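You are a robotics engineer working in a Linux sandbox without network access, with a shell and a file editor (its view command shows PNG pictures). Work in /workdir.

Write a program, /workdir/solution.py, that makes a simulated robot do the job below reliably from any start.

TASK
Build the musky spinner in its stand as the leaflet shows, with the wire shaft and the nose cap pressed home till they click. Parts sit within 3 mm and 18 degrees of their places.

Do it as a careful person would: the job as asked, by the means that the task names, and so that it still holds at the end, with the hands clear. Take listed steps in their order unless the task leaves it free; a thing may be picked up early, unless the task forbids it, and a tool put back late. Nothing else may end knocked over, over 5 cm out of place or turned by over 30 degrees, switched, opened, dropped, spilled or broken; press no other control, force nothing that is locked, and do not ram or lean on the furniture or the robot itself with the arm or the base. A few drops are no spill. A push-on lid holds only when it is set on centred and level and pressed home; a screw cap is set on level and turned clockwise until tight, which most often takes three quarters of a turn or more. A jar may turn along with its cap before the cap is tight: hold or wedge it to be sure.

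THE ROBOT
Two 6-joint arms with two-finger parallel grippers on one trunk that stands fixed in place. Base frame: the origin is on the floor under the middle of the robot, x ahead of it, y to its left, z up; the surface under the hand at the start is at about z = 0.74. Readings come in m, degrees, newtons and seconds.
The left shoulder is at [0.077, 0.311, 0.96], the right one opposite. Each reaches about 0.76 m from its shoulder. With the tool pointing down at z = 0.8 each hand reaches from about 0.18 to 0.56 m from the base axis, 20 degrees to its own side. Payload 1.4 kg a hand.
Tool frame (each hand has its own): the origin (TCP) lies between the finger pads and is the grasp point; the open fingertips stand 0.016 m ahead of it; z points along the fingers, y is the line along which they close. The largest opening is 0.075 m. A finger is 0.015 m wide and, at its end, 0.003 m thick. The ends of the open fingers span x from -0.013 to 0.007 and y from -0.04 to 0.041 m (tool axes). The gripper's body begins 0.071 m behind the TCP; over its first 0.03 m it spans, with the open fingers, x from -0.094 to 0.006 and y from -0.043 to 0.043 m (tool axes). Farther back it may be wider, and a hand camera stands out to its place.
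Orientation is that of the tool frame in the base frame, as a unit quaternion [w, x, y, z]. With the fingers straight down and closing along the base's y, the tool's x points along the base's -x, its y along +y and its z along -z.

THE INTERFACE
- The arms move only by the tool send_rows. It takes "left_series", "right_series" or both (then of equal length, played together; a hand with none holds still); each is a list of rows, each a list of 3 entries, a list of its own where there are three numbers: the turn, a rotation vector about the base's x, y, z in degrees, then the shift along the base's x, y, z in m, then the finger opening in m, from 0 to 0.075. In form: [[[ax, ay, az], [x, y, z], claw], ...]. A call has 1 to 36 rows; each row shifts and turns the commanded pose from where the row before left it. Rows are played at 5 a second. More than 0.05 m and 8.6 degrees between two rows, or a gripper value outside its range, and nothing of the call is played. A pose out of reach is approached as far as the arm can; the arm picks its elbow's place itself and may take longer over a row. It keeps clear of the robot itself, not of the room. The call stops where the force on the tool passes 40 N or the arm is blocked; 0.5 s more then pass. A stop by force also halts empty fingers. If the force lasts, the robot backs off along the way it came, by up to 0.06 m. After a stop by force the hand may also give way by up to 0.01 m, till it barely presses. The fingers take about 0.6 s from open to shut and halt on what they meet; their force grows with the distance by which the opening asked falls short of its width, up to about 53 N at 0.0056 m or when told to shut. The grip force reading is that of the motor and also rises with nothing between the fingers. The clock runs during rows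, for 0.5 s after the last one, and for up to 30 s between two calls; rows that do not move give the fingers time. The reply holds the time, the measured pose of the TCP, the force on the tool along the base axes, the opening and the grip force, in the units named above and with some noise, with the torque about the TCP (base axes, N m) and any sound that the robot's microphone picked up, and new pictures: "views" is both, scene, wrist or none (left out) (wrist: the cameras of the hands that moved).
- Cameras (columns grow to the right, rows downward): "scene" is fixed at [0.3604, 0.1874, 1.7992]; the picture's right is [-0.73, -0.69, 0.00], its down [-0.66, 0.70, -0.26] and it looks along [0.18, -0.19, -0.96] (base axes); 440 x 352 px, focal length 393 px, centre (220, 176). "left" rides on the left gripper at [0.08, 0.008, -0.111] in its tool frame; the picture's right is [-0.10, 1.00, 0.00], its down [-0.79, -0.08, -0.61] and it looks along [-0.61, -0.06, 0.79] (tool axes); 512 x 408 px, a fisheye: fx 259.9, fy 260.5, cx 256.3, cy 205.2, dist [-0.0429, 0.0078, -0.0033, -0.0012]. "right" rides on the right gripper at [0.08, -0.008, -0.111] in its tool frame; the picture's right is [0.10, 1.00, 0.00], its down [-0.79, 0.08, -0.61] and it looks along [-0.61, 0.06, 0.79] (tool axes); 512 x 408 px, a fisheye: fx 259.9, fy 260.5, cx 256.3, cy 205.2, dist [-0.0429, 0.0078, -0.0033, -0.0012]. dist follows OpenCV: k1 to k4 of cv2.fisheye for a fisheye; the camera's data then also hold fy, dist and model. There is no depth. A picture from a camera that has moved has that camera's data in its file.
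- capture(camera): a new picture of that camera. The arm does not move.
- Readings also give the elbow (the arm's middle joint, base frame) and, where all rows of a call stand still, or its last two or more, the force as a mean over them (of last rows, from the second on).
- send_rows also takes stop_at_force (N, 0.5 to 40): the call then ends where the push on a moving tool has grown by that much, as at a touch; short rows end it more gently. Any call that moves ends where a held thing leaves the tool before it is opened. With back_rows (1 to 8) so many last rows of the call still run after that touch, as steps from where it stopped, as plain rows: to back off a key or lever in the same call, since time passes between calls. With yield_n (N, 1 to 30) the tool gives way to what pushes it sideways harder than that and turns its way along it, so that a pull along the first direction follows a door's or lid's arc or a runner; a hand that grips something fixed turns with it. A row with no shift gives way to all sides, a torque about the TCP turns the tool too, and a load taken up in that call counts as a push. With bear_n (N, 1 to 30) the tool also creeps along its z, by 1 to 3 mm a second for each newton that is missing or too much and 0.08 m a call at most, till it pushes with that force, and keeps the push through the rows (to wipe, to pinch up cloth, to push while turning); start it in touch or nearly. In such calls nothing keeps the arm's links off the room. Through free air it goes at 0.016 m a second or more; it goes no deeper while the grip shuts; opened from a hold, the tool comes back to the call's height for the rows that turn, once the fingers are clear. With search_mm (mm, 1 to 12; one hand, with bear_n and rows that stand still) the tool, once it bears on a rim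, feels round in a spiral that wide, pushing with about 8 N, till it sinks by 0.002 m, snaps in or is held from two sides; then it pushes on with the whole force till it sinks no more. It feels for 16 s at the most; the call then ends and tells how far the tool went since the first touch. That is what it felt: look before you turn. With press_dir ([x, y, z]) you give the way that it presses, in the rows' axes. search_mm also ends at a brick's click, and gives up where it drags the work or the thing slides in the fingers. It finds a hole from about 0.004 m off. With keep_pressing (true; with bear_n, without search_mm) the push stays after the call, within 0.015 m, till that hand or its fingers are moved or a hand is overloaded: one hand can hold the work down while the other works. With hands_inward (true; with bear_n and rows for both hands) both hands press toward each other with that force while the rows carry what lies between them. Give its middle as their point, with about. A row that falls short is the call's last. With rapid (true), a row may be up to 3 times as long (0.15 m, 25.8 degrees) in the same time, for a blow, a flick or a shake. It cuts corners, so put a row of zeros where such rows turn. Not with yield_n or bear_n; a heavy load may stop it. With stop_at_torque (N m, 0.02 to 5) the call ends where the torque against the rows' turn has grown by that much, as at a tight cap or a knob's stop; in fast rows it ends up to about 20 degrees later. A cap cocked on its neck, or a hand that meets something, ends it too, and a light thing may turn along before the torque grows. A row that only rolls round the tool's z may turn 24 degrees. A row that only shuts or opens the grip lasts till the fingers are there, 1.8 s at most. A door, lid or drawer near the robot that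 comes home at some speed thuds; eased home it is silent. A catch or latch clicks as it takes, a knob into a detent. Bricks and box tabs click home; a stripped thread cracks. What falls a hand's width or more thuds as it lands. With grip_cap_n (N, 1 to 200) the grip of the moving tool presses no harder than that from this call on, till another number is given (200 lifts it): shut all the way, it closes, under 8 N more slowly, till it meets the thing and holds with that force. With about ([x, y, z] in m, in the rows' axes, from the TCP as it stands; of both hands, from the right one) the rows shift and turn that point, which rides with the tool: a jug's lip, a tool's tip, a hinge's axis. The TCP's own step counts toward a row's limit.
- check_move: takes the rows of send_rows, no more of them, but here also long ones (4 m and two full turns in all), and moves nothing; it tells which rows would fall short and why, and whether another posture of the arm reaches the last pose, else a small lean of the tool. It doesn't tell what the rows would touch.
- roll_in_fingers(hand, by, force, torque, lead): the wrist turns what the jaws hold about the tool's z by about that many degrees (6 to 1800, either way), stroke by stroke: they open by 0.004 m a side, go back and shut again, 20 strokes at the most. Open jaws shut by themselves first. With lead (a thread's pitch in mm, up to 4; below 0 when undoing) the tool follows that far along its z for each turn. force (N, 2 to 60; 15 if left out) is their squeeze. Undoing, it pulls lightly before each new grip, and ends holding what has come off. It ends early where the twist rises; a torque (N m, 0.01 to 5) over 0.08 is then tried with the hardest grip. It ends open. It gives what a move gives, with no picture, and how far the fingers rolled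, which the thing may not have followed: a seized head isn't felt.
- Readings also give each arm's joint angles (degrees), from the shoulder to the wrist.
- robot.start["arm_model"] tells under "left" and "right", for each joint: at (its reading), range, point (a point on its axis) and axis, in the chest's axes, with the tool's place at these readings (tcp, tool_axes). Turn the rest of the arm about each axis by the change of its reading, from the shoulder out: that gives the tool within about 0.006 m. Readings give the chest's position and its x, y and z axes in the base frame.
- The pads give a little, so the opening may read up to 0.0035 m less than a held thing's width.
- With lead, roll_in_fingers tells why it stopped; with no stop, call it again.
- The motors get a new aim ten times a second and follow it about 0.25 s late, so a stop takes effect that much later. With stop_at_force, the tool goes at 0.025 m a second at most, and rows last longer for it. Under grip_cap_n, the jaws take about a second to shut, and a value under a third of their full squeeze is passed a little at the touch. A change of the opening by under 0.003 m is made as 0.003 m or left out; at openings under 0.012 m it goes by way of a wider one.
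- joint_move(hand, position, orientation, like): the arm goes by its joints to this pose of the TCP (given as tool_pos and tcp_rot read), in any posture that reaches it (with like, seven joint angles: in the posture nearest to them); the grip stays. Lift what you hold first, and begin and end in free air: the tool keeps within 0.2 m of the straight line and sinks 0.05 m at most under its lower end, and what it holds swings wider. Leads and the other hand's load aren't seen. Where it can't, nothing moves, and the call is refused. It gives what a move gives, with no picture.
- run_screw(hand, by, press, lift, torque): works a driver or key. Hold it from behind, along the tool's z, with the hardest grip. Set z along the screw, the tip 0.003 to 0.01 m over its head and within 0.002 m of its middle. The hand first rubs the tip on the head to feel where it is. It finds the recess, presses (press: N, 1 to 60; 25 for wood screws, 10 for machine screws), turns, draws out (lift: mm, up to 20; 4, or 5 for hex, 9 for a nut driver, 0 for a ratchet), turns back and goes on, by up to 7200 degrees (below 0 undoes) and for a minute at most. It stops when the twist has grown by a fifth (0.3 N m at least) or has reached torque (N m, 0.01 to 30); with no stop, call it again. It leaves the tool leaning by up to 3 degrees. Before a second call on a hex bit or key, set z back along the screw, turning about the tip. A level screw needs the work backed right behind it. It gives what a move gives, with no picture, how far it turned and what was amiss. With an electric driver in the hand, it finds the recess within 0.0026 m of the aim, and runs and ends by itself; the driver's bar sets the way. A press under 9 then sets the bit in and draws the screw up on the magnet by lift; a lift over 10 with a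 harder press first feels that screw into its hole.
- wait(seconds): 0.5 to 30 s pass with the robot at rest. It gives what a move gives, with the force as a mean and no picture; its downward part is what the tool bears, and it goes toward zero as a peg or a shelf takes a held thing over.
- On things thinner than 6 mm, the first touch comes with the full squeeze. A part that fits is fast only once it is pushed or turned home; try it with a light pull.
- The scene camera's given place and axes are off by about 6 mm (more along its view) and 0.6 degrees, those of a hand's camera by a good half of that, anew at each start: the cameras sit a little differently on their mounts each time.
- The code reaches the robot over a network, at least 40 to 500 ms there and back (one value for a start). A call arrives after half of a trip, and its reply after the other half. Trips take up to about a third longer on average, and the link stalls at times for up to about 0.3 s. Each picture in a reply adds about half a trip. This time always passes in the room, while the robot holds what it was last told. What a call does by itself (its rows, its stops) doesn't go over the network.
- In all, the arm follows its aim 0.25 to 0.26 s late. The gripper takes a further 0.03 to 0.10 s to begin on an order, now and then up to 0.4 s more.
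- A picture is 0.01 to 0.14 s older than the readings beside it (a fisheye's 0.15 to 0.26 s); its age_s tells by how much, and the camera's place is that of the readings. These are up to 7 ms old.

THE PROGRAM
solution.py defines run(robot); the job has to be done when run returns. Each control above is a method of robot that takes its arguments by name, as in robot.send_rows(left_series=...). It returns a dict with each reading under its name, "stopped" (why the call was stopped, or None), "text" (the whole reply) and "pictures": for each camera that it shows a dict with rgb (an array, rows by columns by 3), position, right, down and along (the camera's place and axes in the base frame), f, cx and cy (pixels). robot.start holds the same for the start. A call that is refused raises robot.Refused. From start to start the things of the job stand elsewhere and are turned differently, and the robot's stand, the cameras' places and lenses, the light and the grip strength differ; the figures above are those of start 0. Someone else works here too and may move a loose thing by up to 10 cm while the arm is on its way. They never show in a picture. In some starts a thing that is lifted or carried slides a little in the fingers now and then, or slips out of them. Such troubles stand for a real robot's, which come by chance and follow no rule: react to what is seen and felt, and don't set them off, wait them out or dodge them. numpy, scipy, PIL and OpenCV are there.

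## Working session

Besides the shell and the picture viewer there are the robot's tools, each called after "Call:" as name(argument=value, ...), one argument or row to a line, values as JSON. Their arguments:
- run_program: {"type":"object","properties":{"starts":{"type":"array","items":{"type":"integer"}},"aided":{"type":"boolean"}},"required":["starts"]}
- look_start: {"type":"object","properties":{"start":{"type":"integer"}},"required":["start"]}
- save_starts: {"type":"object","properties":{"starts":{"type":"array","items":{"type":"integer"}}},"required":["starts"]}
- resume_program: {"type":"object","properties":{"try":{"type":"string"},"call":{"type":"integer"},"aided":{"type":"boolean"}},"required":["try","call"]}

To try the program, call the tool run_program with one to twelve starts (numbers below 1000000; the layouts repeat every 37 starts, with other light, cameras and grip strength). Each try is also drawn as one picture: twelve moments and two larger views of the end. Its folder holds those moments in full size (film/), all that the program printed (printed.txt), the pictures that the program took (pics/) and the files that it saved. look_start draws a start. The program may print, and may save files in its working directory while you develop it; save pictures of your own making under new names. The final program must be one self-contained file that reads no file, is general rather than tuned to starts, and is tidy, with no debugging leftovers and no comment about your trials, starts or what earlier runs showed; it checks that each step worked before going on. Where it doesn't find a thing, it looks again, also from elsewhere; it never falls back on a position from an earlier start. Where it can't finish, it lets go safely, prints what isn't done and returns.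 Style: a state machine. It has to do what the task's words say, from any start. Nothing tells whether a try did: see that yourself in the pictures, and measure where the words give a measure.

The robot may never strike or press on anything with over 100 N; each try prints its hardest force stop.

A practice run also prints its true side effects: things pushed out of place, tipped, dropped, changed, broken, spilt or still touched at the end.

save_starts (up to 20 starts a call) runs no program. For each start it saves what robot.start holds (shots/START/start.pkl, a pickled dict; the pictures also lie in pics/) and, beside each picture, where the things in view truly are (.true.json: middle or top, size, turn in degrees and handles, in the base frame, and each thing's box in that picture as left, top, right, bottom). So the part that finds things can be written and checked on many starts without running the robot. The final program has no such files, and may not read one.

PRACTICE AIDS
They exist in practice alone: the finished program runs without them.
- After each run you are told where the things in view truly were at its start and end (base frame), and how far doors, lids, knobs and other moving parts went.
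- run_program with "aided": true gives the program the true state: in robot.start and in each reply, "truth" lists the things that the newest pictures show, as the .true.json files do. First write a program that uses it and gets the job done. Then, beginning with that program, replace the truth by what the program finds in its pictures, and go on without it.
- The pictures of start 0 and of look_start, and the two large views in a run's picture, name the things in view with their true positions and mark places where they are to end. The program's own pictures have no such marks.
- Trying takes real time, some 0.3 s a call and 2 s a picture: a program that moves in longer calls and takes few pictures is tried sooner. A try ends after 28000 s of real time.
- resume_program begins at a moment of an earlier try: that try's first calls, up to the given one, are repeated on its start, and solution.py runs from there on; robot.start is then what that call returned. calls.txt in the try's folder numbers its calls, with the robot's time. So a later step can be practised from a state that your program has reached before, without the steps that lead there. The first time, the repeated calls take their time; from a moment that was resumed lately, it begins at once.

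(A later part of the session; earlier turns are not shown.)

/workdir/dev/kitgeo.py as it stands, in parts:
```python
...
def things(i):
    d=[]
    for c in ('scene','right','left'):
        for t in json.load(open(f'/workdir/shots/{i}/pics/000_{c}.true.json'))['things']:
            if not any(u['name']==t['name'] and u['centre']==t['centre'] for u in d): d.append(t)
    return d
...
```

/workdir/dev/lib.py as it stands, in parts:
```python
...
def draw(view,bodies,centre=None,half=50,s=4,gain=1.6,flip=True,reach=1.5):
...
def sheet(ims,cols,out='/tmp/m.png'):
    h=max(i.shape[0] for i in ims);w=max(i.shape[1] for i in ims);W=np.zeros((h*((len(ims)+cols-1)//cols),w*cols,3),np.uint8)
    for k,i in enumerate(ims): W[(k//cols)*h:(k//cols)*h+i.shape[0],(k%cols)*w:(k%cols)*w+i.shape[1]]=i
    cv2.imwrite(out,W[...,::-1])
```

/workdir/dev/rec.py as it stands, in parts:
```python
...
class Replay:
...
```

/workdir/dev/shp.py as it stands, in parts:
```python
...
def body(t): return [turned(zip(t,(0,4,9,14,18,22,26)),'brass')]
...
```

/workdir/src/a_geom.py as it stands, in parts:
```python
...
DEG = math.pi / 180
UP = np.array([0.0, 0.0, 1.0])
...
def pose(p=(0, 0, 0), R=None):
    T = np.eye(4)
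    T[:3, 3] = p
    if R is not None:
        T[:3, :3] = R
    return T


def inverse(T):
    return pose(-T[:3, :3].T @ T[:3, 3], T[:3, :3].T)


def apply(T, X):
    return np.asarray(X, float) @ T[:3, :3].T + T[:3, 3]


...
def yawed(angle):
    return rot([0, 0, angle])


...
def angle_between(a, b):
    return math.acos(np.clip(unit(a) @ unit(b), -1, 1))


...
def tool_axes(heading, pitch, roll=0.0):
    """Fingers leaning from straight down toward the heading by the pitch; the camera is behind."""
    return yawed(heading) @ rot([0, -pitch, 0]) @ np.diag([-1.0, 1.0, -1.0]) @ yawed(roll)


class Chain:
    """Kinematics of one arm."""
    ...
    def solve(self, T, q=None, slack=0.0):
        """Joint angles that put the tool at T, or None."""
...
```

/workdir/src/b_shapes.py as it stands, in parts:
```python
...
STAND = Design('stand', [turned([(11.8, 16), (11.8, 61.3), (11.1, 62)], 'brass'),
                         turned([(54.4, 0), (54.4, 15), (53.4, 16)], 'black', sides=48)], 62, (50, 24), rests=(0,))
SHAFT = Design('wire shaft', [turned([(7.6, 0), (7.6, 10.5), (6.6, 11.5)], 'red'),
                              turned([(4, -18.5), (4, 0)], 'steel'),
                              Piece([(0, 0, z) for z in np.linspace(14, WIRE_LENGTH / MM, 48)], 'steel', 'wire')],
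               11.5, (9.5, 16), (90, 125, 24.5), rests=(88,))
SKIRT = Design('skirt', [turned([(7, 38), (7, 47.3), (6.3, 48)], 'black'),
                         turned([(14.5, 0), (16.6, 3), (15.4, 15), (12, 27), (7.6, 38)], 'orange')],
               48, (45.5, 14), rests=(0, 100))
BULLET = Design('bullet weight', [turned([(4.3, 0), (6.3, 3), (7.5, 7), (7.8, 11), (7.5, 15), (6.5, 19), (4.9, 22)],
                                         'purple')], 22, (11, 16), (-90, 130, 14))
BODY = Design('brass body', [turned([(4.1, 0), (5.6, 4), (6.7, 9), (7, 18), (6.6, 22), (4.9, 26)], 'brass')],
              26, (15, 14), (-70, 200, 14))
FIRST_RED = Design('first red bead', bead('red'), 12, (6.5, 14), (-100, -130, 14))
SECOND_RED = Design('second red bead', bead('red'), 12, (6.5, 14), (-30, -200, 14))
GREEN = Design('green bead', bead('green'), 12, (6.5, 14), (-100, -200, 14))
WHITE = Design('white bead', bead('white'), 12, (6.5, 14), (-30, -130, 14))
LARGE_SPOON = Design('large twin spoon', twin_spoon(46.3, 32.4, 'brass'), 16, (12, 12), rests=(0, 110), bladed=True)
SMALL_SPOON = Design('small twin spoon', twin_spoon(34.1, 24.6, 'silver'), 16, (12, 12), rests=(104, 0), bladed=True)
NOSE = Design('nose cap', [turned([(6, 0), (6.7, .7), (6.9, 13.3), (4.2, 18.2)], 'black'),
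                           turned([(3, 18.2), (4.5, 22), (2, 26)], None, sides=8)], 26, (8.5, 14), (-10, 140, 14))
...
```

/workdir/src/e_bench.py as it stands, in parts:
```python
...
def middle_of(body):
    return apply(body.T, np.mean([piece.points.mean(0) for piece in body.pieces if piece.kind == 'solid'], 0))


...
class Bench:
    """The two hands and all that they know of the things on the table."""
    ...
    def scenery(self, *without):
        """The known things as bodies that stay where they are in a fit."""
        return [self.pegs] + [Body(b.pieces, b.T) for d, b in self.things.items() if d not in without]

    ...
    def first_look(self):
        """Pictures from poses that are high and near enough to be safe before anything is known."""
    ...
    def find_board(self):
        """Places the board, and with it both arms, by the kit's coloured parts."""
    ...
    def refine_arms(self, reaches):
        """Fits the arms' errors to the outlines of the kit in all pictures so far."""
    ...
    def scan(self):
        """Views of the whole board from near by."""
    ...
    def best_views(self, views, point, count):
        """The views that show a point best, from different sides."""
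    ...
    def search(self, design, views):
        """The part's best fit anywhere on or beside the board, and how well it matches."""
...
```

```bash
cd /workdir && cat src/e_bench.py dev/hook.py dev/t1.py dev/rec.py dev/lib.py
```

```text
# ---------------------------------------------------------------- what is where

def colour_spots(view):
    """Directions, in the camera's frame, of the red, green and purple spots of a picture."""
    r, g, b = cv2.split(view.image + 6)
    masks = {'red': (r > 2 * g) & (r > 1.8 * b) & (g < 1.45 * b) & (r > 40),
             'green': (g > 1.3 * r) & (g > 1.5 * b) & (g > 35),
             'purple': (b > 1.5 * g) & (r > 1.15 * g) & (b > 35)}
    spots = {}
    for colour, mask in masks.items():
        _, _, stats, centres = cv2.connectedComponentsWithStats(mask.astype(np.uint8))
        spots[colour] = np.vstack([view.directions(centres[1:][stats[1:, 4] >= 8]), [0, 0, -1]])
    return spots


def spot_misses(view, camera):
    """For each coloured part of the kit: how far the nearest spot of its colour is from where it should show."""
    misses = []
    for design in (GREEN, FIRST_RED, SECOND_RED, BULLET, SHAFT):
        away = view.spots[design.pieces[0].colour] - unit(apply(inverse(camera), design.seat + UP * design.height / 2))
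        misses.append(away[np.argmin((away * away).sum(1))])
    return np.array(misses)


def resting(design, place, tilt, yaw):
    """The pose of a part that rests with its middle over a place."""
    R = yawed(yaw) @ rot([tilt * DEG, 0, 0])
    X = np.vstack([piece.points for piece in design.pieces]) @ R.T
    middle = (X.max(0) + X.min(0)) / 2 * [1, 1, 0]
    return pose(np.append(place[:2], float(ground(place)) - X[:, 2].min()) - middle, R)


def middle_of(body):
    return apply(body.T, np.mean([piece.points.mean(0) for piece in body.pieces if piece.kind == 'solid'], 0))


def skin_of(pieces, T):
    return apply(T, np.vstack([piece.skin for piece in pieces]))


class Bench:
    """The two hands and all that they know of the things on the table."""

    def __init__(self, robot):
        self.robot = robot
        self.hands = [Hand(robot, 'left'), Hand(robot, 'right')]
        self.things = {d: Body(d.pieces, pose(d.seat)) for d in LEAFLET if d.seat is not None}
        self.pegs = Body(PEGS, pose())
        self.missing = {STAND, SKIRT, LARGE_SPOON, SMALL_SPOON}
        self.views = []

    def other(self, hand):
        return self.hands[hand is self.hands[0]]

    def scenery(self, *without):
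        """The known things as bodies that stay where they are in a fit."""
        return [self.pegs] + [Body(b.pieces, b.T) for d, b in self.things.items() if d not in without]

    def obstacles(self, *without):
        return np.vstack([skin_of(b.pieces, b.T) for b in self.scenery(*without)])

    def room(self, hand, opening=None, without=(), alone=False, careful=False):
        """careful: keep above all loose things, as some of them have not been found yet."""
        points = self.obstacles(*without)
        if not alone:
            other = self.other(hand)
            points = np.vstack([points, other.cloud()])
            if other.held:
                points = np.vstack([points, skin_of(other.held.pieces, other.T @ other.held.T)])
        cargo = skin_of(hand.held.pieces, hand.held.T) if hand.held else None
        return Room(hand, points, hand.opening if opening is None else opening, cargo, 0.065 if careful else -1.0)

    def travel(self, hand, goal, speed=0.035, without=(), **options):
        """Takes a hand to joint angles by a clear way, parking the other one if that is in the way."""
        for attempt in range(2):
            room = self.room(hand, max(hand.opening, hand.claw), without, careful=bool(self.missing))
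            way = room.route(goal) if room.of_arm(goal) > 2 * MM else None
            if way:
                return hand.follow(way, speed, **options)
            if attempt == 0:
                self.park(self.other(hand))
        raise Trouble(f'no clear way for the {hand.name} hand')

    def park(self, hand):
        goal = np.radians([-12, -5, 100, 50, 90, 0])
        if np.abs(hand.q - goal).max() > 5 * DEG:
            way = self.room(hand, max(hand.opening, hand.claw)).route(goal)
            if way is None:
                raise Trouble(f'no clear way to park the {hand.name} hand')
            hand.follow(way, 0.04)

    # -- finding the board and the errors of the arms

    def first_look(self):
        """Pictures from poses that are high and near enough to be safe before anything is known."""
        def go(hand, x, y, z, heading, pitch, roll, **options):
            s = hand.side
            q = hand.chain.solve(pose([x, 0.05 + s * y, z], tool_axes(s * heading * DEG, pitch * DEG, s * roll * DEG)))
            return hand.follow([q], 0.04, hold=1, **options)

        for hand in self.hands:
            for pitch in (65, 78, 50):
                go(hand, 0.33, 0.36, 1.05, 0, pitch, 0)
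                if hand.find_mount():
                    break
            else:
                raise Trouble(f'the {hand.name} camera does not show the fingers clearly')
        for hand in self.hands:
            for spot in ((.34, .26, .93, -40, 28, 18), (.29, .2, 1.0, -15, 3, 0), (.37, .07, .93, -12, 22, -22),
                         (.28, .03, .97, -40, 0, 0), (.35, .16, .99, 15, 12, 22), (.36, .22, .92, -5, 15, -20)):
                self.views.append(hand.view(go(hand, *spot, picture=True)))
            go(hand, 0.27, 0.38, 1.02, 0, 20, 0)

    def find_board(self):
        """Places the board, and with it both arms, by the kit's coloured parts."""
        for view in self.views:
            view.spots = colour_spots(view)

        def support(shift):
            misses = np.vstack([spot_misses(v, shifted(v.T, -shift)) for v in self.views])
            return np.exp(-0.5 * (misses ** 2).sum(1) / 0.07 ** 2).sum()

        origin = max(grid(0.24, 0.03) + [0.48, 0.05, 0.749], key=support)
        for hand in self.hands:
            hand.origin = origin
            views = [v for v in self.views if v.hand is hand]

            def misses(errors):
                return np.vstack([spot_misses(v, hand.tool_at(v.q, v.play, errors) @ hand.mount) for v in views])

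            for width in (0.09, 0.05, 0.025, 0.012):
                weight = 3 / width / (1 + (misses(hand.errors) ** 2).sum(1, keepdims=True) / width ** 2)
                hand.calibrate(lambda errors: (misses(errors) * weight).ravel(), 2)
            if (np.linalg.norm(misses(hand.errors), axis=1) < 0.015).sum() < 2 * len(views):
                raise Trouble('the kit is not in sight')

    def register(self, view, shift=1 * MM, turn=0.25 * DEG, reaches=(3, 2, 1.5), loose=(), without=()):
        """Corrects a view's pose by the known things in it; loose bodies are fitted along with it."""
        view.tool = view.hand.tool_at(view.q, view.play)
        view.T = view.tool @ view.hand.mount
        view.own[0].T = view.tool
        view.loosen([shift] * 3 + [turn] * 3)
        known = self.scenery(*without) + [Body(board_edges(view.p), pose(), weight=0.3)]
        fit([view], known + list(loose), reaches)
        view.own[0].T = view.T @ inverse(view.hand.mount)
        view.matched = sum(b.seen[0, 1] for b in known[:-1])
        view.covariance = view.basis @ np.linalg.inv(view.information) @ view.basis.T
        view.loosen([0] * 6)
        return view

    def refine_arms(self, reaches):
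        """Fits the arms' errors to the outlines of the kit in all pictures so far."""
        for hand in self.hands:
            views = [self.register(v, 4 * MM, 1 * DEG, reaches) for v in self.views if v.hand is hand]
            views = [v for v in views if v.matched > 40]
            if len(views) < 4:
                raise Trouble('the kit does not show clearly')
            floor = np.diag([0.4 * MM] * 3 + [0.07 * DEG] * 3) ** 2
            roots = [np.linalg.cholesky(np.linalg.inv(4 * v.covariance + floor)).T for v in views]
            hand.calibrate(lambda errors: np.concatenate([
                root @ difference(hand.tool_at(v.q, v.play, errors) @ hand.mount, v.T)
                for v, root in zip(views, roots)]))

    # -- looking

    def vantage(self, point, hands, seen_from=(), distances=(0.2, 0.26, 0.34), elevations=(50, 35, 65), without=()):
        """A hand and its joint angles for a clear view of a point, from a side not yet used."""
        options = []
        for hand, turn, (i, distance), (j, elevation) in itertools.product(
                hands, range(-90, 91, 15), enumerate(distances), enumerate(elevations)):
            heading = hand.bearing(point) + turn * DEG
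            sight = yawed(heading) @ [math.cos(elevation * DEG), 0, -math.sin(elevation * DEG)]
            sameness = max([0] + [60 - angle_between(sight, s) / DEG for s in seen_from])
            reach = np.linalg.norm((point - hand.shoulder)[:2])
            options.append((abs(turn) / 60 + 0.6 * i + 0.3 * j + sameness / 12 + 4 * reach, len(options),
                            hand, heading, sight, distance, elevation))
        rooms = {hand: self.room(hand, alone=True, careful=bool(self.missing)) for hand in hands}
        solids = self.obstacles(*without) - point
        for _, _, hand, heading, sight, distance, elevation in sorted(options):
            along = -solids @ sight
            if ((along > 0.02) & (np.linalg.norm(solids + along[:, None] * sight, axis=1) < 0.008)).sum() > 3:
                continue
            R = tool_axes(heading, (73 - elevation) * DEG)
            q = hand.solve(pose(point - distance * sight - R @ hand.mount[:3, 3], R))
            if q is not None and rooms[hand].of_arm(q) > 0.012:
                return hand, q
        return None

    def look_at(self, point, hands, count=1, **options):
        """Registered views of a point from different sides."""
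        views = []
        for _ in range(count):
            choice = self.vantage(point, hands, [unit(point - v.p) for v in views], **options)
            if choice:
                hand, q = choice
                views.append(self.register(hand.view(self.travel(hand, q, hold=1, picture=True)),
                                           without=options.get('without', ())))
        return views

    def scan(self):
        """Views of the whole board from near by."""
        views = []
        for hand in self.hands:
            self.park(self.other(hand))
            for x, y, count in ((-0.09, 0.19, 1), (0.09, 0.22, 2), (0.11, 0.03, 2), (-0.07, 0.03, 1)):
                views += self.look_at(np.array([x, y * hand.side, 0.01]), [hand], count, distances=(0.24, 0.3, 0.38))
        return views

    # -- finding a part

    def strangeness(self, view, without):
        """Per pixel: how much the picture differs from plain ground, and whether that ground is in sight."""
        if not hasattr(view, 'unlike'):
            plain = cv2.medianBlur(np.clip(view.image, 0, 255).astype(np.uint8), 41).astype(np.float32)
            step = np.linalg.norm(cv2.GaussianBlur(view.image - plain, (0, 0), 0.8), axis=2)
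            view.unlike = np.clip(step / (view.grain + 0.12 * plain.mean(2)) - 0.6, 0, 1.5).astype(np.float32)
        free = np.ones(view.unlike.shape, np.uint8)
        for body in self.scenery(*without) + view.own:
            for piece in body.pieces:
                o = Outline(view, body, piece, 5.0)
                if len(o.X):
                    corners = np.round(o.polygon).astype(np.int32)
                    cv2.polylines(free, [corners], False, 0, 6)
                    if piece.kind == 'solid':
                        cv2.fillPoly(free, [corners], 0)
        for corners, filled in ((LABEL, True), (np.column_stack([RIM * MM, [-0.003] * 4]), False)):
            X = np.vstack([np.linspace(a, b, 25) for a, b in zip(corners, np.roll(corners, -1, 0))])
            corners = np.round(view.project(X)).astype(np.int32)
            cv2.polylines(free, [corners], True, 0, 7)
            if filled:
                cv2.fillPoly(free, [corners], 0)
        return np.dstack([view.unlike * free, free]).astype(np.float32)

    def likely_places(self, design, views, count):
        """Places where the views agree that there is something besides the known things."""
        step = 4 * MM
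        X = np.stack(np.meshgrid(np.arange(-0.2, 0.225, step), np.arange(-0.31, 0.31, step), [0.0], indexing='ij'),
                     -1)[:, :, 0]
        size = np.ptp(np.vstack([p.points for p in design.pieces if p.kind == 'solid']), axis=0)
        heights = np.array([0.55, 0.85]) * size[2] if design is STAND else np.array([0.3, 0.7]) * size.min()
        total = np.zeros(X.shape[:2] + (len(heights), 2))
        for view in views:
            image = self.strangeness(view, [design])
            for k, height in enumerate(heights):
                X[..., 2] = ground(X) + height
                uv = view.project(X)
                nearness = np.minimum(1, 0.3 / np.linalg.norm(X - view.p, axis=2)) ** 2
                total[:, :, k] += view.sample(uv, image) * (view.inside(uv) * nearness)[..., None]
        score = ((total[..., 0] / (total[..., 1] + 0.5)) ** 3).sum(2)
        score = cv2.GaussianBlur(score, (0, 0), min(size.max(), 0.06) / 5 / step)
        places = []
        for _ in range(count):
            places.append(X.reshape(-1, 3)[score.argmax()].copy())
            score[np.linalg.norm((X - places[-1])[..., :2], axis=2) < 0.025] = -1
        return places

    def loosened(self, design, T, shift=3 * MM, turn=6 * DEG):
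        """A body for a part at about T, free in the ways in which it can differ from that."""
        if not design.bladed and T[2, 2] > 0.99:
            return Body(design.pieces, T, [shift, shift, shift / 4, turn / 6, turn / 6, 0])
        return Body(design.pieces, T, [shift] * 3 + [turn, turn, turn * design.bladed], T[:3, :3])

    def best_views(self, views, point, count):
        """The views that show a point best, from different sides."""
        def worth(view):
            o = view.project(point)
            hidden = any(line.covers(o[None])[0] for line in view.own_outlines())
            return (view.inside(o, 12) and not hidden) / np.linalg.norm(point - view.p)

        worths, chosen = {v: worth(v) for v in views}, []
        while len(chosen) < count and worths and max(worths.values()) > 0:
            chosen.append(max(worths, key=worths.get))
            for v in worths:
                worths[v] *= min(1, angle_between(point - v.p, point - chosen[-1].p) / (40 * DEG))
            del worths[chosen[-1]]
        return chosen

    def identify(self, design, views, place):
        """The part's best fit round a place, and how well it matches."""
        views = self.best_views(views, place, 5)
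        others = [Body([p for p in b.pieces if np.linalg.norm(apply(b.T, p.points.mean(0)) - place) < 0.15],
                       b.T, weight=0) for b in self.scenery(design)]
        offsets, guesses = grid(0.018, 0.002), []
        for tilt in design.rests:
            yaws = range(0, 360, 12) if tilt else range(0, 180, 12) if design.bladed else [0]
            for yaw in yaws:
                T = resting(design, place, tilt, yaw * DEG)
                score = sweep(views[:3], Body(design.pieces, T), offsets, others)
                guesses.append((score.max(), shifted(T, offsets[score.argmax()])))
        best = (0.0, None)
        for _, T in sorted(guesses, key=lambda g: -g[0])[:3]:
            body = self.loosened(design, T, 4 * MM, 8 * DEG)
            fit(views, [body] + others, (5, 4, 3, 2, 1.5))
            if match(body) > best[0]:
                best = (match(body), body)
        return best

    def search(self, design, views):
        """The part's best fit anywhere on or beside the board, and how well it matches."""
        best = (0.0, None)
        for place in self.likely_places(design, views, 5):
            best = max(best, self.identify(design, views, place), key=lambda found: found[0])
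            if best[0] > 0.65:
                break
        return best


# ======================= development hooks (not part of the final program)
import pickle, time, os, sys, traceback
np.set_printoptions(precision=2, suppress=True, linewidth=170)
U6 = np.array([1e3, 1e3, 1e3, 57.3, 57.3, 57.3])
class Recorder:
    def __init__(s, robot):
        s._r = robot; s.start = robot.start; s.Refused = robot.Refused; s.n = 0; s.t = robot.start['time']; s.truth = {}
        s.f = open('rec.pkl', 'wb'); s._put('start', {}, robot.start)
    def _put(s, name, kw, r):
        r2 = dict(r); r2['pictures'] = {c: {**p, 'rgb': cv2.imencode('.png', p['rgb'])[1]} for c, p in (r.get('pictures') or {}).items()}
        pickle.dump((name, kw, r2), s.f); s.f.flush(); s.t = r.get('time', s.t); s.last = r
    def __getattr__(s, name):
        f = getattr(s._r, name)
        def call(**kw):
            r = f(**kw); s.n += 1; s._put(name, kw, r)
            if r.get('stopped'): print('   [%d] STOPPED' % s.n, r['stopped'])
            for l in r.get('text', '').split('\n'):
                if not l.startswith(('time', 'left', 'right', 'chest')) and l.strip() and 'picture' not in l: print('   [%d] TEXT' % s.n, l[:200])
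            return r
        return call
def run(robot):
    R = Recorder(robot); b = Bench(R); t = time.time()
    b.first_look(); b.find_board(); print('board', b.hands[0].origin, time.time() - t)
    b.refine_arms((6, 4, 3, 2, 1.5)); b.refine_arms((3, 2, 1.5)); print([int(v.matched) for v in b.views], time.time() - t)
    e0 = [h.errors.copy() for h in b.hands]
    b.views += b.scan(); b.refine_arms((3, 2, 1.5)); print([int(v.matched) for v in b.views], time.time() - t)
    for h, e in zip(b.hands, e0):
        print(h.name, np.degrees(h.errors[:6]), h.errors[6:12] * U6, np.degrees(h.errors[18:]))
        print('  resid', np.sqrt(np.mean([(difference(v.T @ inverse(h.mount), h.tool_at(v.q, v.play)) * U6) ** 2 for v in b.views if v.hand is h], 0)),
              'before', np.sqrt(np.mean([(difference(v.T @ inverse(h.mount), h.tool_at(v.q, v.play, e)) * U6) ** 2 for v in b.views[12:] if v.hand is h], 0)))
    for h in b.hands: b.park(h)
from lib import *
import glob
def records(run):
    d=glob.glob(f'/workdir/runs/{run}*')[0];f=open(d+'/rec.pkl','rb');out=[]
    while True:
        try: out.append(pickle.load(f))
        except EOFError: return out
def decode(r):
    r=dict(r);r['pictures']={c:{**p,'rgb':cv2.imdecode(p['rgb'],1)} for c,p in r['pictures'].items()};return r
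class Replay:
    class Refused(Exception): pass
    def __init__(s,run): s.L=records(run);s.start=decode(s.L[0][2]);s.n=0
    def __getattr__(s,name):
        def call(**kw):
            s.n+=1;assert s.L[s.n][0]==name,(s.n,name,s.L[s.n][0]);return decode(s.L[s.n][2])
        return call
import glob,pickle,sys,os
sys.path.insert(0,'/workdir/dev')
for _f in sorted(glob.glob('/workdir/src/[a-y]_*.py')): exec(compile(open(_f).read(),_f,'exec'))
np.set_printoptions(precision=2,suppress=True,linewidth=190)
def quat2R(q): return Rotation.from_quat([q[1],q[2],q[3],q[0]]).as_matrix()
def readT(r,h): return pose(r[h+'_tool_pos'],quat2R(r[h+'_tcp_rot']))
def picT(p):
    U,_,V=np.linalg.svd(np.array([p['right'],p['down'],p['along']],float).T);return pose(p['position'],U@V)
def draw(view,bodies,centre=None,half=50,s=4,gain=1.6,flip=True,reach=1.5):
    c=view.centre if centre is None else (view.project(centre) if len(centre)==3 else np.array(centre))
    hx,hy=(half,half) if np.isscalar(half) else half
    x0,y0=int(c[0]-hx),int(c[1]-hy)
    M=np.array([[s,0,-(x0-.5)*s-.5],[0,s,-(y0-.5)*s-.5]],float)
    im=cv2.warpAffine((np.clip(view.image*gain/255,0,1)**.8*255).astype(np.uint8),M,(int(2*hx*s),int(2*hy*s)),flags=cv2.INTER_CUBIC)
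    if bodies is not None:
      for o in outlines(view,bodies):
        off,cl=find_edges(view,o,reach)
        for u,d,k in zip(o.uv[o.usable],off,cl):
            p=(M@np.r_[u,1]*16).astype(int);cv2.circle(im,tuple(map(int,p)),18 if s>2 else 10,(0,255,0) if k>.4 and abs(d)<.7 else (255,0,0) if k>.4 else (0,120,255),-1,cv2.LINE_AA,4)
    return np.ascontiguousarray(im[::-1,::-1]) if flip else im
def sheet(ims,cols,out='/tmp/m.png'):
    h=max(i.shape[0] for i in ims);w=max(i.shape[1] for i in ims);W=np.zeros((h*((len(ims)+cols-1)//cols),w*cols,3),np.uint8)
    for k,i in enumerate(ims): W[(k//cols)*h:(k//cols)*h+i.shape[0],(k%cols)*w:(k%cols)*w+i.shape[1]]=i
    cv2.imwrite(out,W[...,::-1])
```

View /workdir/start0/pics/000_scene.png

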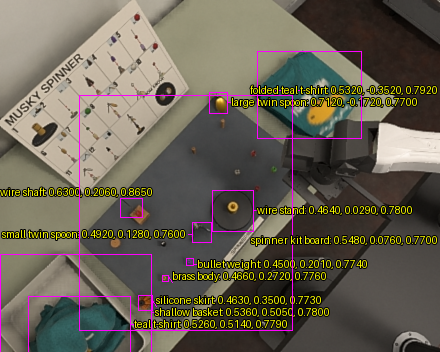

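```bash
cd /workdir && ls pics start0/pics shots/0 shots/0/pics && cat shots/0/pics/000_scene.true.json | head -60 && cat dev/kitgeo.py && cat dev/x5.py | head -30 && cat dev/mont.py
```

```text
pics:
a.png
b.png
m1.png
s0_right.png
s0_scene.png

shots/0:
pics
start.pkl

shots/0/pics:
000_left.json
000_left.png
000_left.true.json
000_right.json
000_right.png
000_right.true.json
000_scene.json
000_scene.png
000_scene.true.json

start0/pics:
000_left.json
000_left.png
000_right.json
000_right.png
000_scene.json
000_scene.png
{"time_s": 0.0, "things": [{"name": "wire stand", "centre": [0.464, 0.029, 0.78], "size": [0.11, 0.11, 0.062], "yaw": 106.0, "tilt": 0, "foot_top_z": [0.749, 0.811], "box": [212, 190, 253, 231]}, {"name": "silicone skirt", "centre": [0.463, 0.35, 0.773], "size": [0.032, 0.032, 0.048], "yaw": 39.0, "tilt": 0, "foot_top_z": [0.749, 0.797], "box": [138, 295, 152, 310]}, {"name": "bullet weight", "centre": [0.45, 0.201, 0.774], "size": [0.016, 0.016, 0.022], "yaw": -87.0, "tilt": 0, "foot_top_z": [0.763, 0.785], "box": [186, 258, 193, 265]}, {"name": "glass bead", "centre": [0.455, -0.059, 0.769], "size": [0.014, 0.014, 0.012], "yaw": -87.0, "tilt": 0, "foot_top_z": [0.763, 0.775]}, {"name": "brass body", "centre": [0.466, 0.272, 0.776], "size": [0.014, 0.014, 0.026], "yaw": -87.0, "tilt": 0, "foot_top_z": [0.763, 0.789], "box": [162, 275, 168, 281]}, {"name": "glass bead", "centre": [0.459, -0.129, 0.769], "size": [0.014, 0.014, 0.012], "yaw": -87.0, "tilt": 0, "foot_top_z": [0.763, 0.775]}, {"name": "large twin spoon", "centre": [0.712, -0.172, 0.77], "size": [0.068, 0.03, 0.052], "yaw": 167.0, "tilt": 8, "foot_top_z": [0.74, 0.801], "box": [209, 92, 227, 113]}, {"name": "glass bead", "centre": [0.525, -0.055, 0.769], "size": [0.014, 0.014, 0.012], "yaw":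 -87.0, "tilt": 0, "foot_top_z": [0.763, 0.775]}, {"name": "glass bead", "centre": [0.529, -0.125, 0.769], "size": [0.014, 0.014, 0.012], "yaw": -87.0, "tilt": 0, "foot_top_z": [0.763, 0.775]}, {"name": "small twin spoon", "centre": [0.492, 0.128, 0.76], "size": [0.054, 0.023, 0.042], "yaw": -110.0, "tilt": 104, "foot_top_z": [0.744, 0.776], "box": [192, 222, 211, 242]}, {"name": "wire shaft", "centre": [0.63, 0.206, 0.865], "size": [0.016, 0.016, 0.219], "yaw": -87.0, "tilt": 0, "foot_top_z": [0.755, 0.974], "box": [120, 198, 142, 217]}, {"name": "nose cap", "centre": [0.53, 0.216, 0.776], "size": [0.014, 0.014, 0.026], "yaw": -87.0, "tilt": 0, "foot_top_z": [0.763, 0.789]}, {"name": "teal t-shirt", "centre": [0.526, 0.514, 0.779], "corners": [[0.441, 0.553, 0.754], [0.458, 0.405, 0.748], [0.626, 0.486, 0.75], [0.591, 0.613, 0.753]], "top_z": 0.872, "own_corners": [[0.521, 0.434, 0.746], [0.503, 0.509, 0.745], [0.624, 0.531, 0.745], [0.453, 0.453, 0.747]], "lies_open": 0.17, "neck": [0.579, 0.606, 0.746], "box": [28, 296, 130, 352]}, {"name": "shallow basket", "centre": [0.536, 0.505, 0.78], "size": [0.3, 0.225, 0.08], "yaw": 0.0, "tilt": 0, "foot_top_z": [0.74, 0.82], "box": [0, 254, 151, 352]}, {"name": "folded teal t-shirt", "centre": [0.532, -0.352, 0.792], "size": [0.215, 0.244, 0.021], "yaw": -90.0, "tilt": 0, "foot_top_z": [0.781, 0.802], "box": [257, 51, 361, 138]}, {"name": "spinner kit board", "centre": [0.548, 0.076, 0.77], "size": [0.56, 0.34, 0.06], "yaw": -87.0, "tilt": 0, "foot_top_z": [0.74, 0.8], "box": [79, 95, 292, 330]}]}import json,numpy as np
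np.set_printoptions(precision=4,suppress=True)
def things(i):
    d=[]
    for c in ('scene','right','left'):
        for t in json.load(open(f'/workdir/shots/{i}/pics/000_{c}.true.json'))['things']:
            if not any(u['name']==t['name'] and u['centre']==t['centre'] for u in d): d.append(t)
    return d
if __name__=='__main__':
  allp=[]
  for i in range(37):
    d=things(i);g=lambda n:[t for t in d if t['name']==n]
    if not g('spinner kit board') or len(g('glass bead'))<4 or not g('nose cap') or not g('brass body') or not g('bullet weight'): continue
    B=g('spinner kit board')[0];c=np.array(B['centre'][:2])
    beads=sorted([np.array(t['centre'][:2]) for t in g('glass bead')],key=lambda p:(p[0]-c[0]>-0.06,p[1]))
    P=np.array(beads+[np.array(g(n)[0]['centre'][:2]) for n in ('bullet weight','brass body','nose cap','wire shaft')])-c
    allp.append((np.radians(B['yaw']+90),P))
  R=lambda a:np.array([[np.cos(a),-np.sin(a)],[np.sin(a),np.cos(a)]])
  M=np.mean([P@R(a) for a,P in allp],0)
  for it in range(3):
    Q=[]
    for a,P in allp:
        Pc=P-P.mean(0);Mc=M-M.mean(0);a2=np.arctan2((Mc[:,0]*Pc[:,1]-Mc[:,1]*Pc[:,0]).sum(),(Mc*Pc).sum());Q.append(P@R(a2))
    M=np.mean(Q,0)
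  print(len(allp));print(np.c_[M,np.std(Q,0)])

@guarded
def run(robot, A):
    rng = np.random.default_rng(1)
    A.keep('start', robot.start)
    home = {'left': [0.27, 0.46, 1.0], 'right': [0.27, -0.46, 1.0]}
    for h, o, s in (('right', 'left', -1), ('left', 'right', 1)):
        A.move(o, home[o], tool_R(-35 * s, 10), tag='park')
        def head(p): return math.degrees(math.atan2(p[1] - .3 * s, p[0] - .06))
        n = 0
        while n < 18:
            p = np.array([rng.uniform(.26, .46), rng.uniform(-.2, .12) if s < 0 else rng.uniform(0.0, .33), rng.uniform(.87, 1.02)])
            R = tool_R(np.clip(head(p) + rng.uniform(-45, 45), -60, 60), rng.uniform(-5, 40), rng.uniform(-25, 25))
            q, e = ik(h, p, R)
            if e > 1e-4 or (q - LO).min() < .08 or (HI - q).min() < .08: continue
            A.move(h, p, R, views='wrist', hold=2, tag='cal'); n += 1
        p = np.array([.33, .13 * s + .05, .93]); R = tool_R(head(p), 20)
        q0, e = ik(h, p, R); A.move(h, p, R)
        for d in ([3, 0, 0, 0, 3, 3], [-3, 0, 0, 0, -3, -3], [0, 3, 3, 3, 0, 0], [0, -3, -3, -3, 0, 0]):
            A.move(h, *fk(h, q0 + np.radians(d)))
            A.move(h, p, R, v=0.005, w=1, hold=2, views='wrist', tag='hys')
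        p = np.array([.36, .3 * s, 1.05]); R = tool_R(0, 65)
        for c in (0.075, 0.04, 0.014, 0.0):
            A.move(h, p, R, claw=c, hold=5, views='wrist', tag='fing')
        A.move(h, p, R, claw=0.075, hold=3)
import sys
from PIL import Image
# usage: mont.py out cols scale [crop l,t,r,b] [rot] files...
out=sys.argv[1];cols=int(sys.argv[2]);sc=float(sys.argv[3]);a=sys.argv[4:]
crop=None;rot=False
if ',' in a[0]: crop=tuple(map(int,a[0].split(',')));a=a[1:]
if a[0]=='rot': rot=True;a=a[1:]
ims=[Image.open(f).convert('RGB') for f in a]
if crop: ims=[i.crop(crop) for i in ims]
if rot: ims=[i.rotate(180) for i in ims]
ims=[i.resize((int(i.width*sc),int(i.height*sc)),Image.BICUBIC) for i in ims]
w=max(i.width for i in ims);h=max(i.height for i in ims)
W=Image.new('RGB',(w*cols,h*((len(ims)+cols-1)//cols)))
for k,i in enumerate(ims): W.paste(i,((k%cols)*w,(k//cols)*h))
W.save(out)
```

```bash
cd /workdir && cat > /tmp/p1.py <<'EOF'
from lib import *
for side in (1,-1):
    c=Chain(side)
    for (x,y,z,hd,pt,rl) in ((.36,.3-.05*side,1.05,0,65,0),(.38,.3-.05*side,1.06,0,78,0),(.36,.3-.05*side,1.05,0,50,0),(.34, .26, .93, -40, 28, 18), (.29, .2, 1.0, -15, 3, 0), (.37, .07, .93, -12, 22, -22),
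                         (.28, .03, .95, -40, 10, 0), (.35, .16, .99, 15, 12, 22), (.36, .22, .92, -5, 15, -20),(0.27, 0.38, 1.02, 0, 20, 0)):
        q=c.solve(pose([x,.05+side*y,z],tool_axes(side*hd*DEG,pt*DEG,side*rl*DEG)))
        print(side,x,y,z,hd,pt,None if q is None else np.degrees(q))
EOF
cd dev && python /tmp/p1.py 2>&1 || PYTHONPATH=/workdir/dev python /tmp/p1.py
```

```text
Traceback (most recent call last):
  File "/tmp/p1.py", line 1, in <module>
    from lib import *
ModuleNotFoundError: No module named 'lib'Traceback (most recent call last):
  File "/tmp/p1.py", line 1, in <module>
    from lib import *
  File "/workdir/dev/lib.py", line 3, in <module>
    for _f in sorted(glob.glob('/workdir/src/[a-y]_*.py')): exec(compile(open(_f).read(),_f,'exec'))
                                                            ~~~~^^^^^^^^^^^^^^^^^^^^^^^^^^^^^^^^^^^^
  File "/workdir/src/a_geom.py", line 7, in <module>
    import cv2
ModuleNotFoundError: No module named 'cv2'
```

Call:
run_program(
  starts=[0,2,3],
)

```text
start 0: the program ran to its end; ended at 113 s after 33 calls; force stops 0; side effects: none; picture: runs/011_start0/film.png
truly, at the start (base frame, m): wire stand middle [0.464, 0.029, 0.78], turned 106.0 degrees; silicone skirt middle [0.463, 0.35, 0.773], turned 39.0 degrees; bullet weight middle [0.45, 0.201, 0.774], turned -87.0 degrees; glass bead middle [0.455, -0.059, 0.769], turned -87.0 degrees; brass body middle [0.466, 0.272, 0.776], turned -87.0 degrees; glass bead middle [0.459, -0.129, 0.769], turned -87.0 degrees; large twin spoon middle [0.712, -0.172, 0.77], turned 167.0 degrees; glass bead middle [0.525, -0.055, 0.769], turned -87.0 degrees; glass bead middle [0.529, -0.125, 0.769], turned -87.0 degrees; small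 twin spoon middle [0.492, 0.128, 0.76], turned -110.0 degrees; wire shaft middle [0.63, 0.206, 0.865], turned -87.0 degrees; nose cap middle [0.53, 0.216, 0.776], turned -87.0 degrees; teal t-shirt middle [0.526, 0.514, 0.779], its own corners (two of the hem, then the upper outer ends) [[0.521, 0.434, 0.746], [0.503, 0.509, 0.745], [0.624, 0.531, 0.745], [0.453, 0.453, 0.747]], the middle of its top edge [0.579, 0.606, 0.746], 17% lying open; shallow basket middle [0.536, 0.505, 0.78], turned 0.0 degrees; folded teal t-shirt middle [0.532, -0.352, 0.792], turned -90.0 degrees; spinner kit board middle [0.548, 0.076, 0.77], turned -87.0 degrees
truly, at the end (base frame, m): wire stand middle [0.464, 0.029, 0.78], turned 106.0 degrees; silicone skirt middle [0.463, 0.35, 0.773], turned 39.0 degrees; bullet weight middle [0.45, 0.201, 0.774], turned -87.0 degrees; glass bead middle [0.455, -0.059, 0.769], turned -87.0 degrees; brass body middle [0.466, 0.272, 0.776], turned -87.0 degrees; glass bead middle [0.459, -0.129, 0.769], turned -87.0 degrees; large twin spoon middle [0.712, -0.172, 0.77], turned 167.0 degrees; glass bead middle [0.525, -0.055, 0.769], turned -87.0 degrees; glass bead middle [0.529, -0.125, 0.769], turned -87.0 degrees; small twin spoon middle [0.492, 0.128, 0.76], turned -110.0 degrees; wire shaft middle [0.63, 0.206, 0.865], turned -87.0 degrees; nose cap middle [0.53, 0.216, 0.776], turned -87.0 degrees; folded teal t-shirt middle [0.532, -0.352, 0.792], turned -90.0 degrees; folded teal t-shirt middle [0.537, -0.357, 0.771], turned -89.0 degrees; teal t-shirt middle [0.526, 0.514, 0.779], its own corners (two of the hem, then the upper outer ends) [[0.521, 0.434, 0.746], [0.503, 0.509, 0.745], [0.624, 0.531, 0.745], [0.453, 0.453, 0.747]],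 the middle of its top edge [0.579, 0.606, 0.746], 17% lying open; folded teal t-shirt middle [0.539, -0.353, 0.75], turned -91.0 degrees
   [2] TEXT taken
   [4] TEXT taken
board [0.54 0.08 0.75] 37.948785066604614
[175, 103, 184, 174, 159, 139, 148, 100, 216, 178, 147, 177] 44.2137188911438
[179, 104, 181, 173, 157, 140, 148, 101, 216, 177, 149, 177, 225, 150, 217, 230, 167, 266, 228, 205, 205, 148, 216, 247] 86.76397705078125
left [ 3.63  0.35 -0.52  2.04  1.12  1.9 ] [12.48 31.14 -2.73  0.06 -0.78 -0.  ] [ 0.04  0.05  0.2  -0.14 -0.04 -0.04]
  resid [0.61 0.42 0.61 0.07 0.11 0.08] before [1.3  1.23 0.98 0.06 0.15 0.09]
right [-2.47  0.01 -0.35  0.04  2.23  1.2 ] [-28.01  32.38  -2.25   0.2   -0.48  -0.  ] [ 0.04  0.05  0.18 -0.1  -0.04 -0.04]
  resid [0.53 0.29 0.95 0.14 0.13 0.13] before [0.83 0.57 1.15 0.17 0.14 0.14]

start 2: the program ran to its end; ended at 120 s after 34 calls; force stops 0; side effects: none; picture: runs/011_start2/film.png
truly, at the start (base frame, m): wire stand middle [0.441, 0.127, 0.78], turned -51.0 degrees; silicone skirt middle [0.588, 0.397, 0.773], turned -109.0 degrees; bullet weight middle [0.394, 0.255, 0.774], turned -92.0 degrees; glass bead middle [0.377, -0.004, 0.769], turned -92.0 degrees; brass body middle [0.416, 0.325, 0.776], turned -92.0 degrees; glass bead middle [0.375, -0.074, 0.769], turned -92.0 degrees; large twin spoon middle [0.581, -0.124, 0.775], turned -47.0 degrees; glass bead middle [0.447, -0.006, 0.769], turned -92.0 degrees; glass bead middle [0.445, -0.076, 0.769], turned -92.0 degrees; small twin spoon middle [0.642, 0.004, 0.756], turned 160.0 degrees; wire shaft middle [0.574, 0.246, 0.865], turned -92.0 degrees; nose cap middle [0.474, 0.263, 0.776], turned -92.0 degrees; teal t-shirt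 middle [0.476, 0.564, 0.779], its own corners (two of the hem, then the upper outer ends) [[0.471, 0.483, 0.746], [0.453, 0.559, 0.745], [0.574, 0.581, 0.745], [0.403, 0.503, 0.747]], the middle of its top edge [0.529, 0.656, 0.746], 17% lying open; shallow basket middle [0.486, 0.555, 0.78], turned 0.0 degrees; folded teal t-shirt middle [0.482, -0.302, 0.792], turned -90.0 degrees; folded teal t-shirt middle [0.487, -0.307, 0.771], turned -89.0 degrees
truly, at the end (base frame, m): wire stand middle [0.441, 0.127, 0.78], turned -51.0 degrees; silicone skirt middle [0.588, 0.397, 0.773], turned -109.0 degrees; bullet weight middle [0.394, 0.255, 0.774], turned -92.0 degrees; glass bead middle [0.377, -0.004, 0.769], turned -92.0 degrees; brass body middle [0.416, 0.325, 0.776], turned -92.0 degrees; glass bead middle [0.375, -0.074, 0.769], turned -92.0 degrees; large twin spoon middle [0.581, -0.124, 0.775], turned -47.0 degrees; glass bead middle [0.447, -0.006, 0.769], turned -92.0 degrees; glass bead middle [0.445, -0.076, 0.769], turned -92.0 degrees; small twin spoon middle [0.642, 0.004, 0.756], turned 160.0 degrees; wire shaft middle [0.574, 0.246, 0.865], turned -92.0 degrees; nose cap middle [0.474, 0.263, 0.776], turned -92.0 degrees; folded teal t-shirt middle [0.482, -0.302, 0.792], turned -90.0 degrees; folded teal t-shirt middle [0.487, -0.307, 0.771], turned -89.0 degrees; folded teal t-shirt middle [0.489, -0.303, 0.75], turned -91.0 degrees; teal t-shirt middle [0.476, 0.564, 0.779], its own corners (two of the hem, then the upper outer ends) [[0.471, 0.483, 0.746], [0.453, 0.559, 0.745], [0.574, 0.581, 0.745], [0.403, 0.503, 0.747]], the middle of its top edge [0.529, 0.656, 0.746], 17% lying open
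   [2] TEXT taken
   [4] TEXT taken
board [0.48 0.14 0.75] 35.68716907501221
[196, 150, 178, 188, 194, 215, 129, 115, 243, 160, 179, 120] 41.34242653846741
[199, 149, 178, 189, 192, 214, 129, 115, 243, 159, 180, 121, 219, 154, 241, 185, 179, 271, 220, 186, 125, 183, 188, 197] 89.33825063705444
left [-1.8   0.71 -0.28  1.87 -1.08  0.99] [ 2.91  7.78 -1.84  0.31 -0.97  0.  ] [ 0.03  0.05  0.31 -0.11 -0.03 -0.03]
  resid [0.38 0.45 0.49 0.09 0.1  0.14] before [0.92 0.78 0.66 0.14 0.14 0.24]
right [ 2.3  -0.09  0.09  0.24  2.03  2.55] [14.06  5.81 -0.72  0.12 -0.37  0.  ] [ 0.04  0.05  0.21 -0.1  -0.04 -0.05]
  resid [0.6  1.12 1.15 0.16 0.2  0.2 ] before [1.07 1.71 1.26 0.28 0.21 0.24]

start 3: the program ran to its end; ended at 127 s after 33 calls; force stops 0; side effects: none; picture: runs/011_start3/film.png
truly, at the start (base frame, m): wire stand middle [0.438, 0.122, 0.78], turned 89.0 degrees; silicone skirt middle [0.663, 0.339, 0.773], turned 176.0 degrees; bullet weight middle [0.404, 0.274, 0.774], turned -92.0 degrees; glass bead middle [0.384, 0.015, 0.769], turned -92.0 degrees; brass body middle [0.427, 0.343, 0.776], turned -92.0 degrees; glass bead middle [0.381, -0.055, 0.769], turned -92.0 degrees; large twin spoon middle [0.508, -0.058, 0.775], turned 115.0 degrees; glass bead middle [0.454, 0.012, 0.769], turned -92.0 degrees; glass bead middle [0.451, -0.058, 0.769], turned -92.0 degrees; small twin spoon middle [0.557, 0.079, 0.76], turned -36.0 degrees; wire shaft middle [0.584, 0.262, 0.865], turned -92.0 degrees; nose cap middle [0.485, 0.281, 0.776], turned -92.0 degrees; teal t-shirt middle [0.476, 0.564, 0.779], its own corners (two of the hem, then the upper outer ends) [[0.471, 0.483, 0.746], [0.453, 0.559, 0.745], [0.574, 0.58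, 0.745], [0.403, 0.503, 0.747]], the middle of its top edge [0.529, 0.655, 0.746], 17% lying open; shallow basket middle [0.486, 0.555, 0.78], turned 0.0 degrees; folded teal t-shirt middle [0.482, -0.302, 0.792], turned -90.0 degrees; spinner kit board middle [0.489, 0.14, 0.77], turned -92.0 degrees
truly, at the end (base frame, m): wire stand middle [0.438, 0.122, 0.78], turned 89.0 degrees; silicone skirt middle [0.663, 0.339, 0.773], turned 176.0 degrees; bullet weight middle [0.404, 0.274, 0.774], turned -92.0 degrees; glass bead middle [0.384, 0.015, 0.769], turned -92.0 degrees; brass body middle [0.427, 0.343, 0.776], turned -92.0 degrees; glass bead middle [0.381, -0.055, 0.769], turned -92.0 degrees; large twin spoon middle [0.508, -0.058, 0.775], turned 115.0 degrees; glass bead middle [0.454, 0.012, 0.769], turned -92.0 degrees; glass bead middle [0.451, -0.058, 0.769], turned -92.0 degrees; small twin spoon middle [0.557, 0.079, 0.76], turned -36.0 degrees; wire shaft middle [0.584, 0.262, 0.865], turned -92.0 degrees; nose cap middle [0.485, 0.281, 0.776], turned -92.0 degrees; folded teal t-shirt middle [0.482, -0.302, 0.792], turned -90.0 degrees; folded teal t-shirt middle [0.486, -0.307, 0.771], turned -89.0 degrees; folded teal t-shirt middle [0.489, -0.303, 0.75], turned -91.0 degrees; teal t-shirt middle [0.476, 0.564, 0.779], its own corners (two of the hem, then the upper outer ends) [[0.471, 0.483, 0.746], [0.453, 0.559, 0.745], [0.574, 0.58, 0.745], [0.403, 0.503, 0.747]], the middle of its top edge [0.529, 0.655, 0.746], 17% lying open
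   [2] TEXT taken
   [4] TEXT taken
board [0.48 0.17 0.75] 40.680283546447754
[204, 102, 213, 171, 149, 213, 123, 119, 240, 133, 167, 126] 45.114378690719604
[202, 103, 210, 175, 153, 211, 125, 119, 242, 132, 167, 124, 197, 141, 230, 151, 175, 230, 244, 214, 207, 180, 178, 175] 90.97207689285278
left [-2.38  0.15 -0.25 -2.8  -0.14 -2.26] [-27.05   9.96  -0.47   0.11  -0.79   0.  ] [ 0.05  0.05  0.24 -0.12 -0.04 -0.03]
  resid [0.7  0.71 0.71 0.2  0.18 0.11] before [1.13 0.66 0.73 0.21 0.29 0.15]
right [2.54 0.48 0.42 1.54 0.02 2.31] [19.28  9.92 -1.7  -0.06 -1.03  0.  ] [ 0.04  0.05  0.27 -0.13 -0.03 -0.04]
  resid [0.45 0.49 0.62 0.1  0.12 0.07] before [0.57 1.37 0.44 0.14 0.21 0.13]
```

```bash
cd /workdir/dev && grep -n "def boardT" -A14 shp.py; cat > g1.py <<'EOF'
from rec import *
import time,io,contextlib
import kitgeo
def boardT(st):
    d=kitgeo.things(st%37 if st>39 else st);g=lambda n:[t for t in d if t['name']==n]
    P=[];M=[]
    for n,D in (('bullet weight',BULLET),('brass body',BODY),('nose cap',NOSE),('wire shaft',SHAFT)):
        if g(n): P.append(g(n)[0]['centre'][:2]);M.append(D.seat[:2])
    P=np.array(P);M=np.array(M)
    def fitT(P,M):
        Pc=P-P.mean(0);Mc=M-M.mean(0);a=np.arctan2((Mc[:,0]*Pc[:,1]-Mc[:,1]*Pc[:,0]).sum(),(Mc*Pc).sum())
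        R=yawed(a);return pose(np.r_[P.mean(0)-R[:2,:2]@M.mean(0),.749],R)
    T=fitT(P,M)
    for t in g('glass bead'):
        p=apply(inverse(T),t['centre']);D=min((GREEN,WHITE,FIRST_RED,SECOND_RED),key=lambda D:np.linalg.norm(D.seat[:2]-p[:2]))
        P=np.vstack([P,t['centre'][:2]]);M=np.vstack([M,D.seat[:2]])
    return fitT(P,M)
def truth(st):
    T=boardT(st);out={}
    for t in kitgeo.things(st%37 if st>39 else st):
        D={'wire stand':STAND,'silicone skirt':SKIRT,'large twin spoon':LARGE_SPOON,'small twin spoon':SMALL_SPOON}.get(t['name'])
        if D: out[D]=(apply(inverse(T),t['centre']),t['yaw'],t['tilt'])
    return out
def survey(run):
    b=Bench(Replay(run));b.first_look();b.find_board();b.refine_arms((6,4,3,2,1.5));b.refine_arms((3,2,1.5));b.views+=b.scan();b.refine_arms((3,2,1.5));return b
if __name__=='__main__':
  for run in sys.argv[1:]:
    st=int(run.split('start')[1]);t=time.time();b=survey(run);print(run,'survey',time.time()-t);tr=truth(st);ims=[]
    for D in (STAND,SKIRT,LARGE_SPOON,SMALL_SPOON):
        t=time.time();m,body=b.search(D,b.views)
        print(' ',D.name,'match %.2f'%m,'t %.1f'%(time.time()-t),'mid',middle_of(body)*1e3,'truth',tr[D][0]*1e3 if D in tr else None,'tilt %.0f'%(angle_between(body.T[:3,2],UP)/DEG),tr.get(D,[0,0,0])[2])
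        b.things[D]=body
        for v in b.best_views(b.views,middle_of(body),3): ims.append(draw(v,[body]+b.scenery(D),middle_of(body),half=45 if D is not STAND else 90,s=3 if D is not STAND else 1.5))
    sheet(ims,6,f'/tmp/m{st}.png')
EOF
python g1.py 011_start0 011_start2 011_start3
```

```text
4:def boardT(st):
5-    R,c=_board(st);return pose(c+[0,0,.749],R)
6-P0=dict(bead=[4.0,5.9,6.75,7.0],bullet=[5,6.6,7.7,8,7.7,6.6,4.5],body=[4,5,6,6.8,7,6.5,5],nose=[7,7,13,3.5,19],peg=[4.3,4.3,45,5,37,8,5],block=[17,22,26,8,27,38,.8],
7-  skirt=[15,16,14,11,6.5,6,38],stand=[55,12,11,36,12,62],far=[60,-80,80,-200,90,215],
8-  large=[5.5,14,7,2,35,24,15,.8],small=[5.5,14,7,2,35,18,11.5,.8])
9-def bead(t,c): return [turned([(r,6+s*z) for r,z in zip(t,(6,4,2,0)) for s in (1,-1)],c)]
10-def bullet(t): return [turned(zip(t,(0,3,7,11,15,19,22)),'purple')]
11-def body(t): return [turned(zip(t,(0,4,9,14,18,22,26)),'brass')]
12-def nose(t): return [turned([(t[0]-.7,0),(t[0],.7),(t[1],t[2]),(t[3],t[4])],'black')]
13-def skirt(t): return [turned(zip(t[:5],(0,3,15,27,t[6])),'orange'),turned([(t[5],t[6]),(t[5],47.3),(t[5]-.7,48)],'black')]
14-def stand(t): return [turned([(t[0],0),(t[0],t[1]-1),(t[0]-1,t[1])],'black',sides=48),turned([(t[2],t[1]),(t[2],t[3])],'brass'),turned([(t[4],t[3]),(t[4],t[5]-.7),(t[4]-.7,t[5])],'brass')]
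15-def spoon(t,col):
16-    r,h,x0,z0,ang,a,b,th=t;out=[turned([(r-.6,0),(r,.6),(r,h-.6),(r-.6,h)],'steel')];u=np.arange(32)*2*np.pi/32;an=np.radians(ang)
17-    for s in (1,-1):
18-        d=np.array([s*np.sin(an),0,-np.cos(an)]);n=np.array([s*np.cos(an),0,np.sin(an)]);c=np.array([s*x0,0,z0])+a*d
011_start0 survey 9.732685327529907
  stand match 0.87 t 1.2 mid [-86.2655 -43.1681  28.7201] truth [-86.0353 -42.5735  31.    ] tilt 1 0
  skirt match 0.50 t 3.5 mid [-49.261  280.9833   4.9786] truth [-68.7286 277.9612  24.    ] tilt 99 0
  large twin spoon match 0.70 t 1.5 mid [ 149.827  -259.0695   23.6482] truth [ 150.0992 -257.3886   21.    ] tilt 6 8
  small twin spoon match 0.36 t 5.4 mid [-11.3485 310.3045   2.2499] truth [-52.4354  54.6687  11.    ] tilt 105 104
011_start2 survey 7.592935800552368
  stand match 0.86 t 1.5 mid [-38.964    2.8401  28.4723] truth [-39.5447   2.8337  31.    ] tilt 1 0
  skirt match 0.85 t 2.4 mid [100.1942 277.7749  29.7272] truth [100.1155 276.7024  24.    ] tilt 1 0
  large twin spoon match 0.79 t 2.1 mid [ 108.1962 -244.3084   26.1884] truth [ 107.1779 -244.2968   26.    ] tilt 2 0
  small twin spoon match 0.44 t 6.5 mid [ 170.6503 -118.0336    3.3689] truth [ 164.7015 -114.6972    7.    ] tilt 105 93
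011_start3 survey 7.17898964881897
  stand match 0.88 t 1.1 mid [-49.8813 -20.117   27.8075] truth [-50.253  -20.6954  31.    ] tilt 1 0
  skirt match 0.46 t 4.4 mid [178.9594 224.2859   3.2358] truth [165.8799 205.1376  24.    ] tilt 101 0
  large twin spoon match 0.75 t 3.8 mid [  27.1006 -197.8558   26.5956] truth [  26.8965 -197.749    26.    ] tilt 0 0
  small twin spoon match 0.32 t 8.1 mid [-190.5504 -119.9678    1.986 ] truth [ 70.373  -58.8973  11.    ] tilt 107 104
```

```bash
cd /workdir/dev && python - <<'EOF'
import cv2,numpy as np
cv2.imwrite('/tmp/m.png',np.vstack([cv2.imread(f'/tmp/m{s}.png') for s in (0,3)]))
EOF
```

```text
(no output)
```

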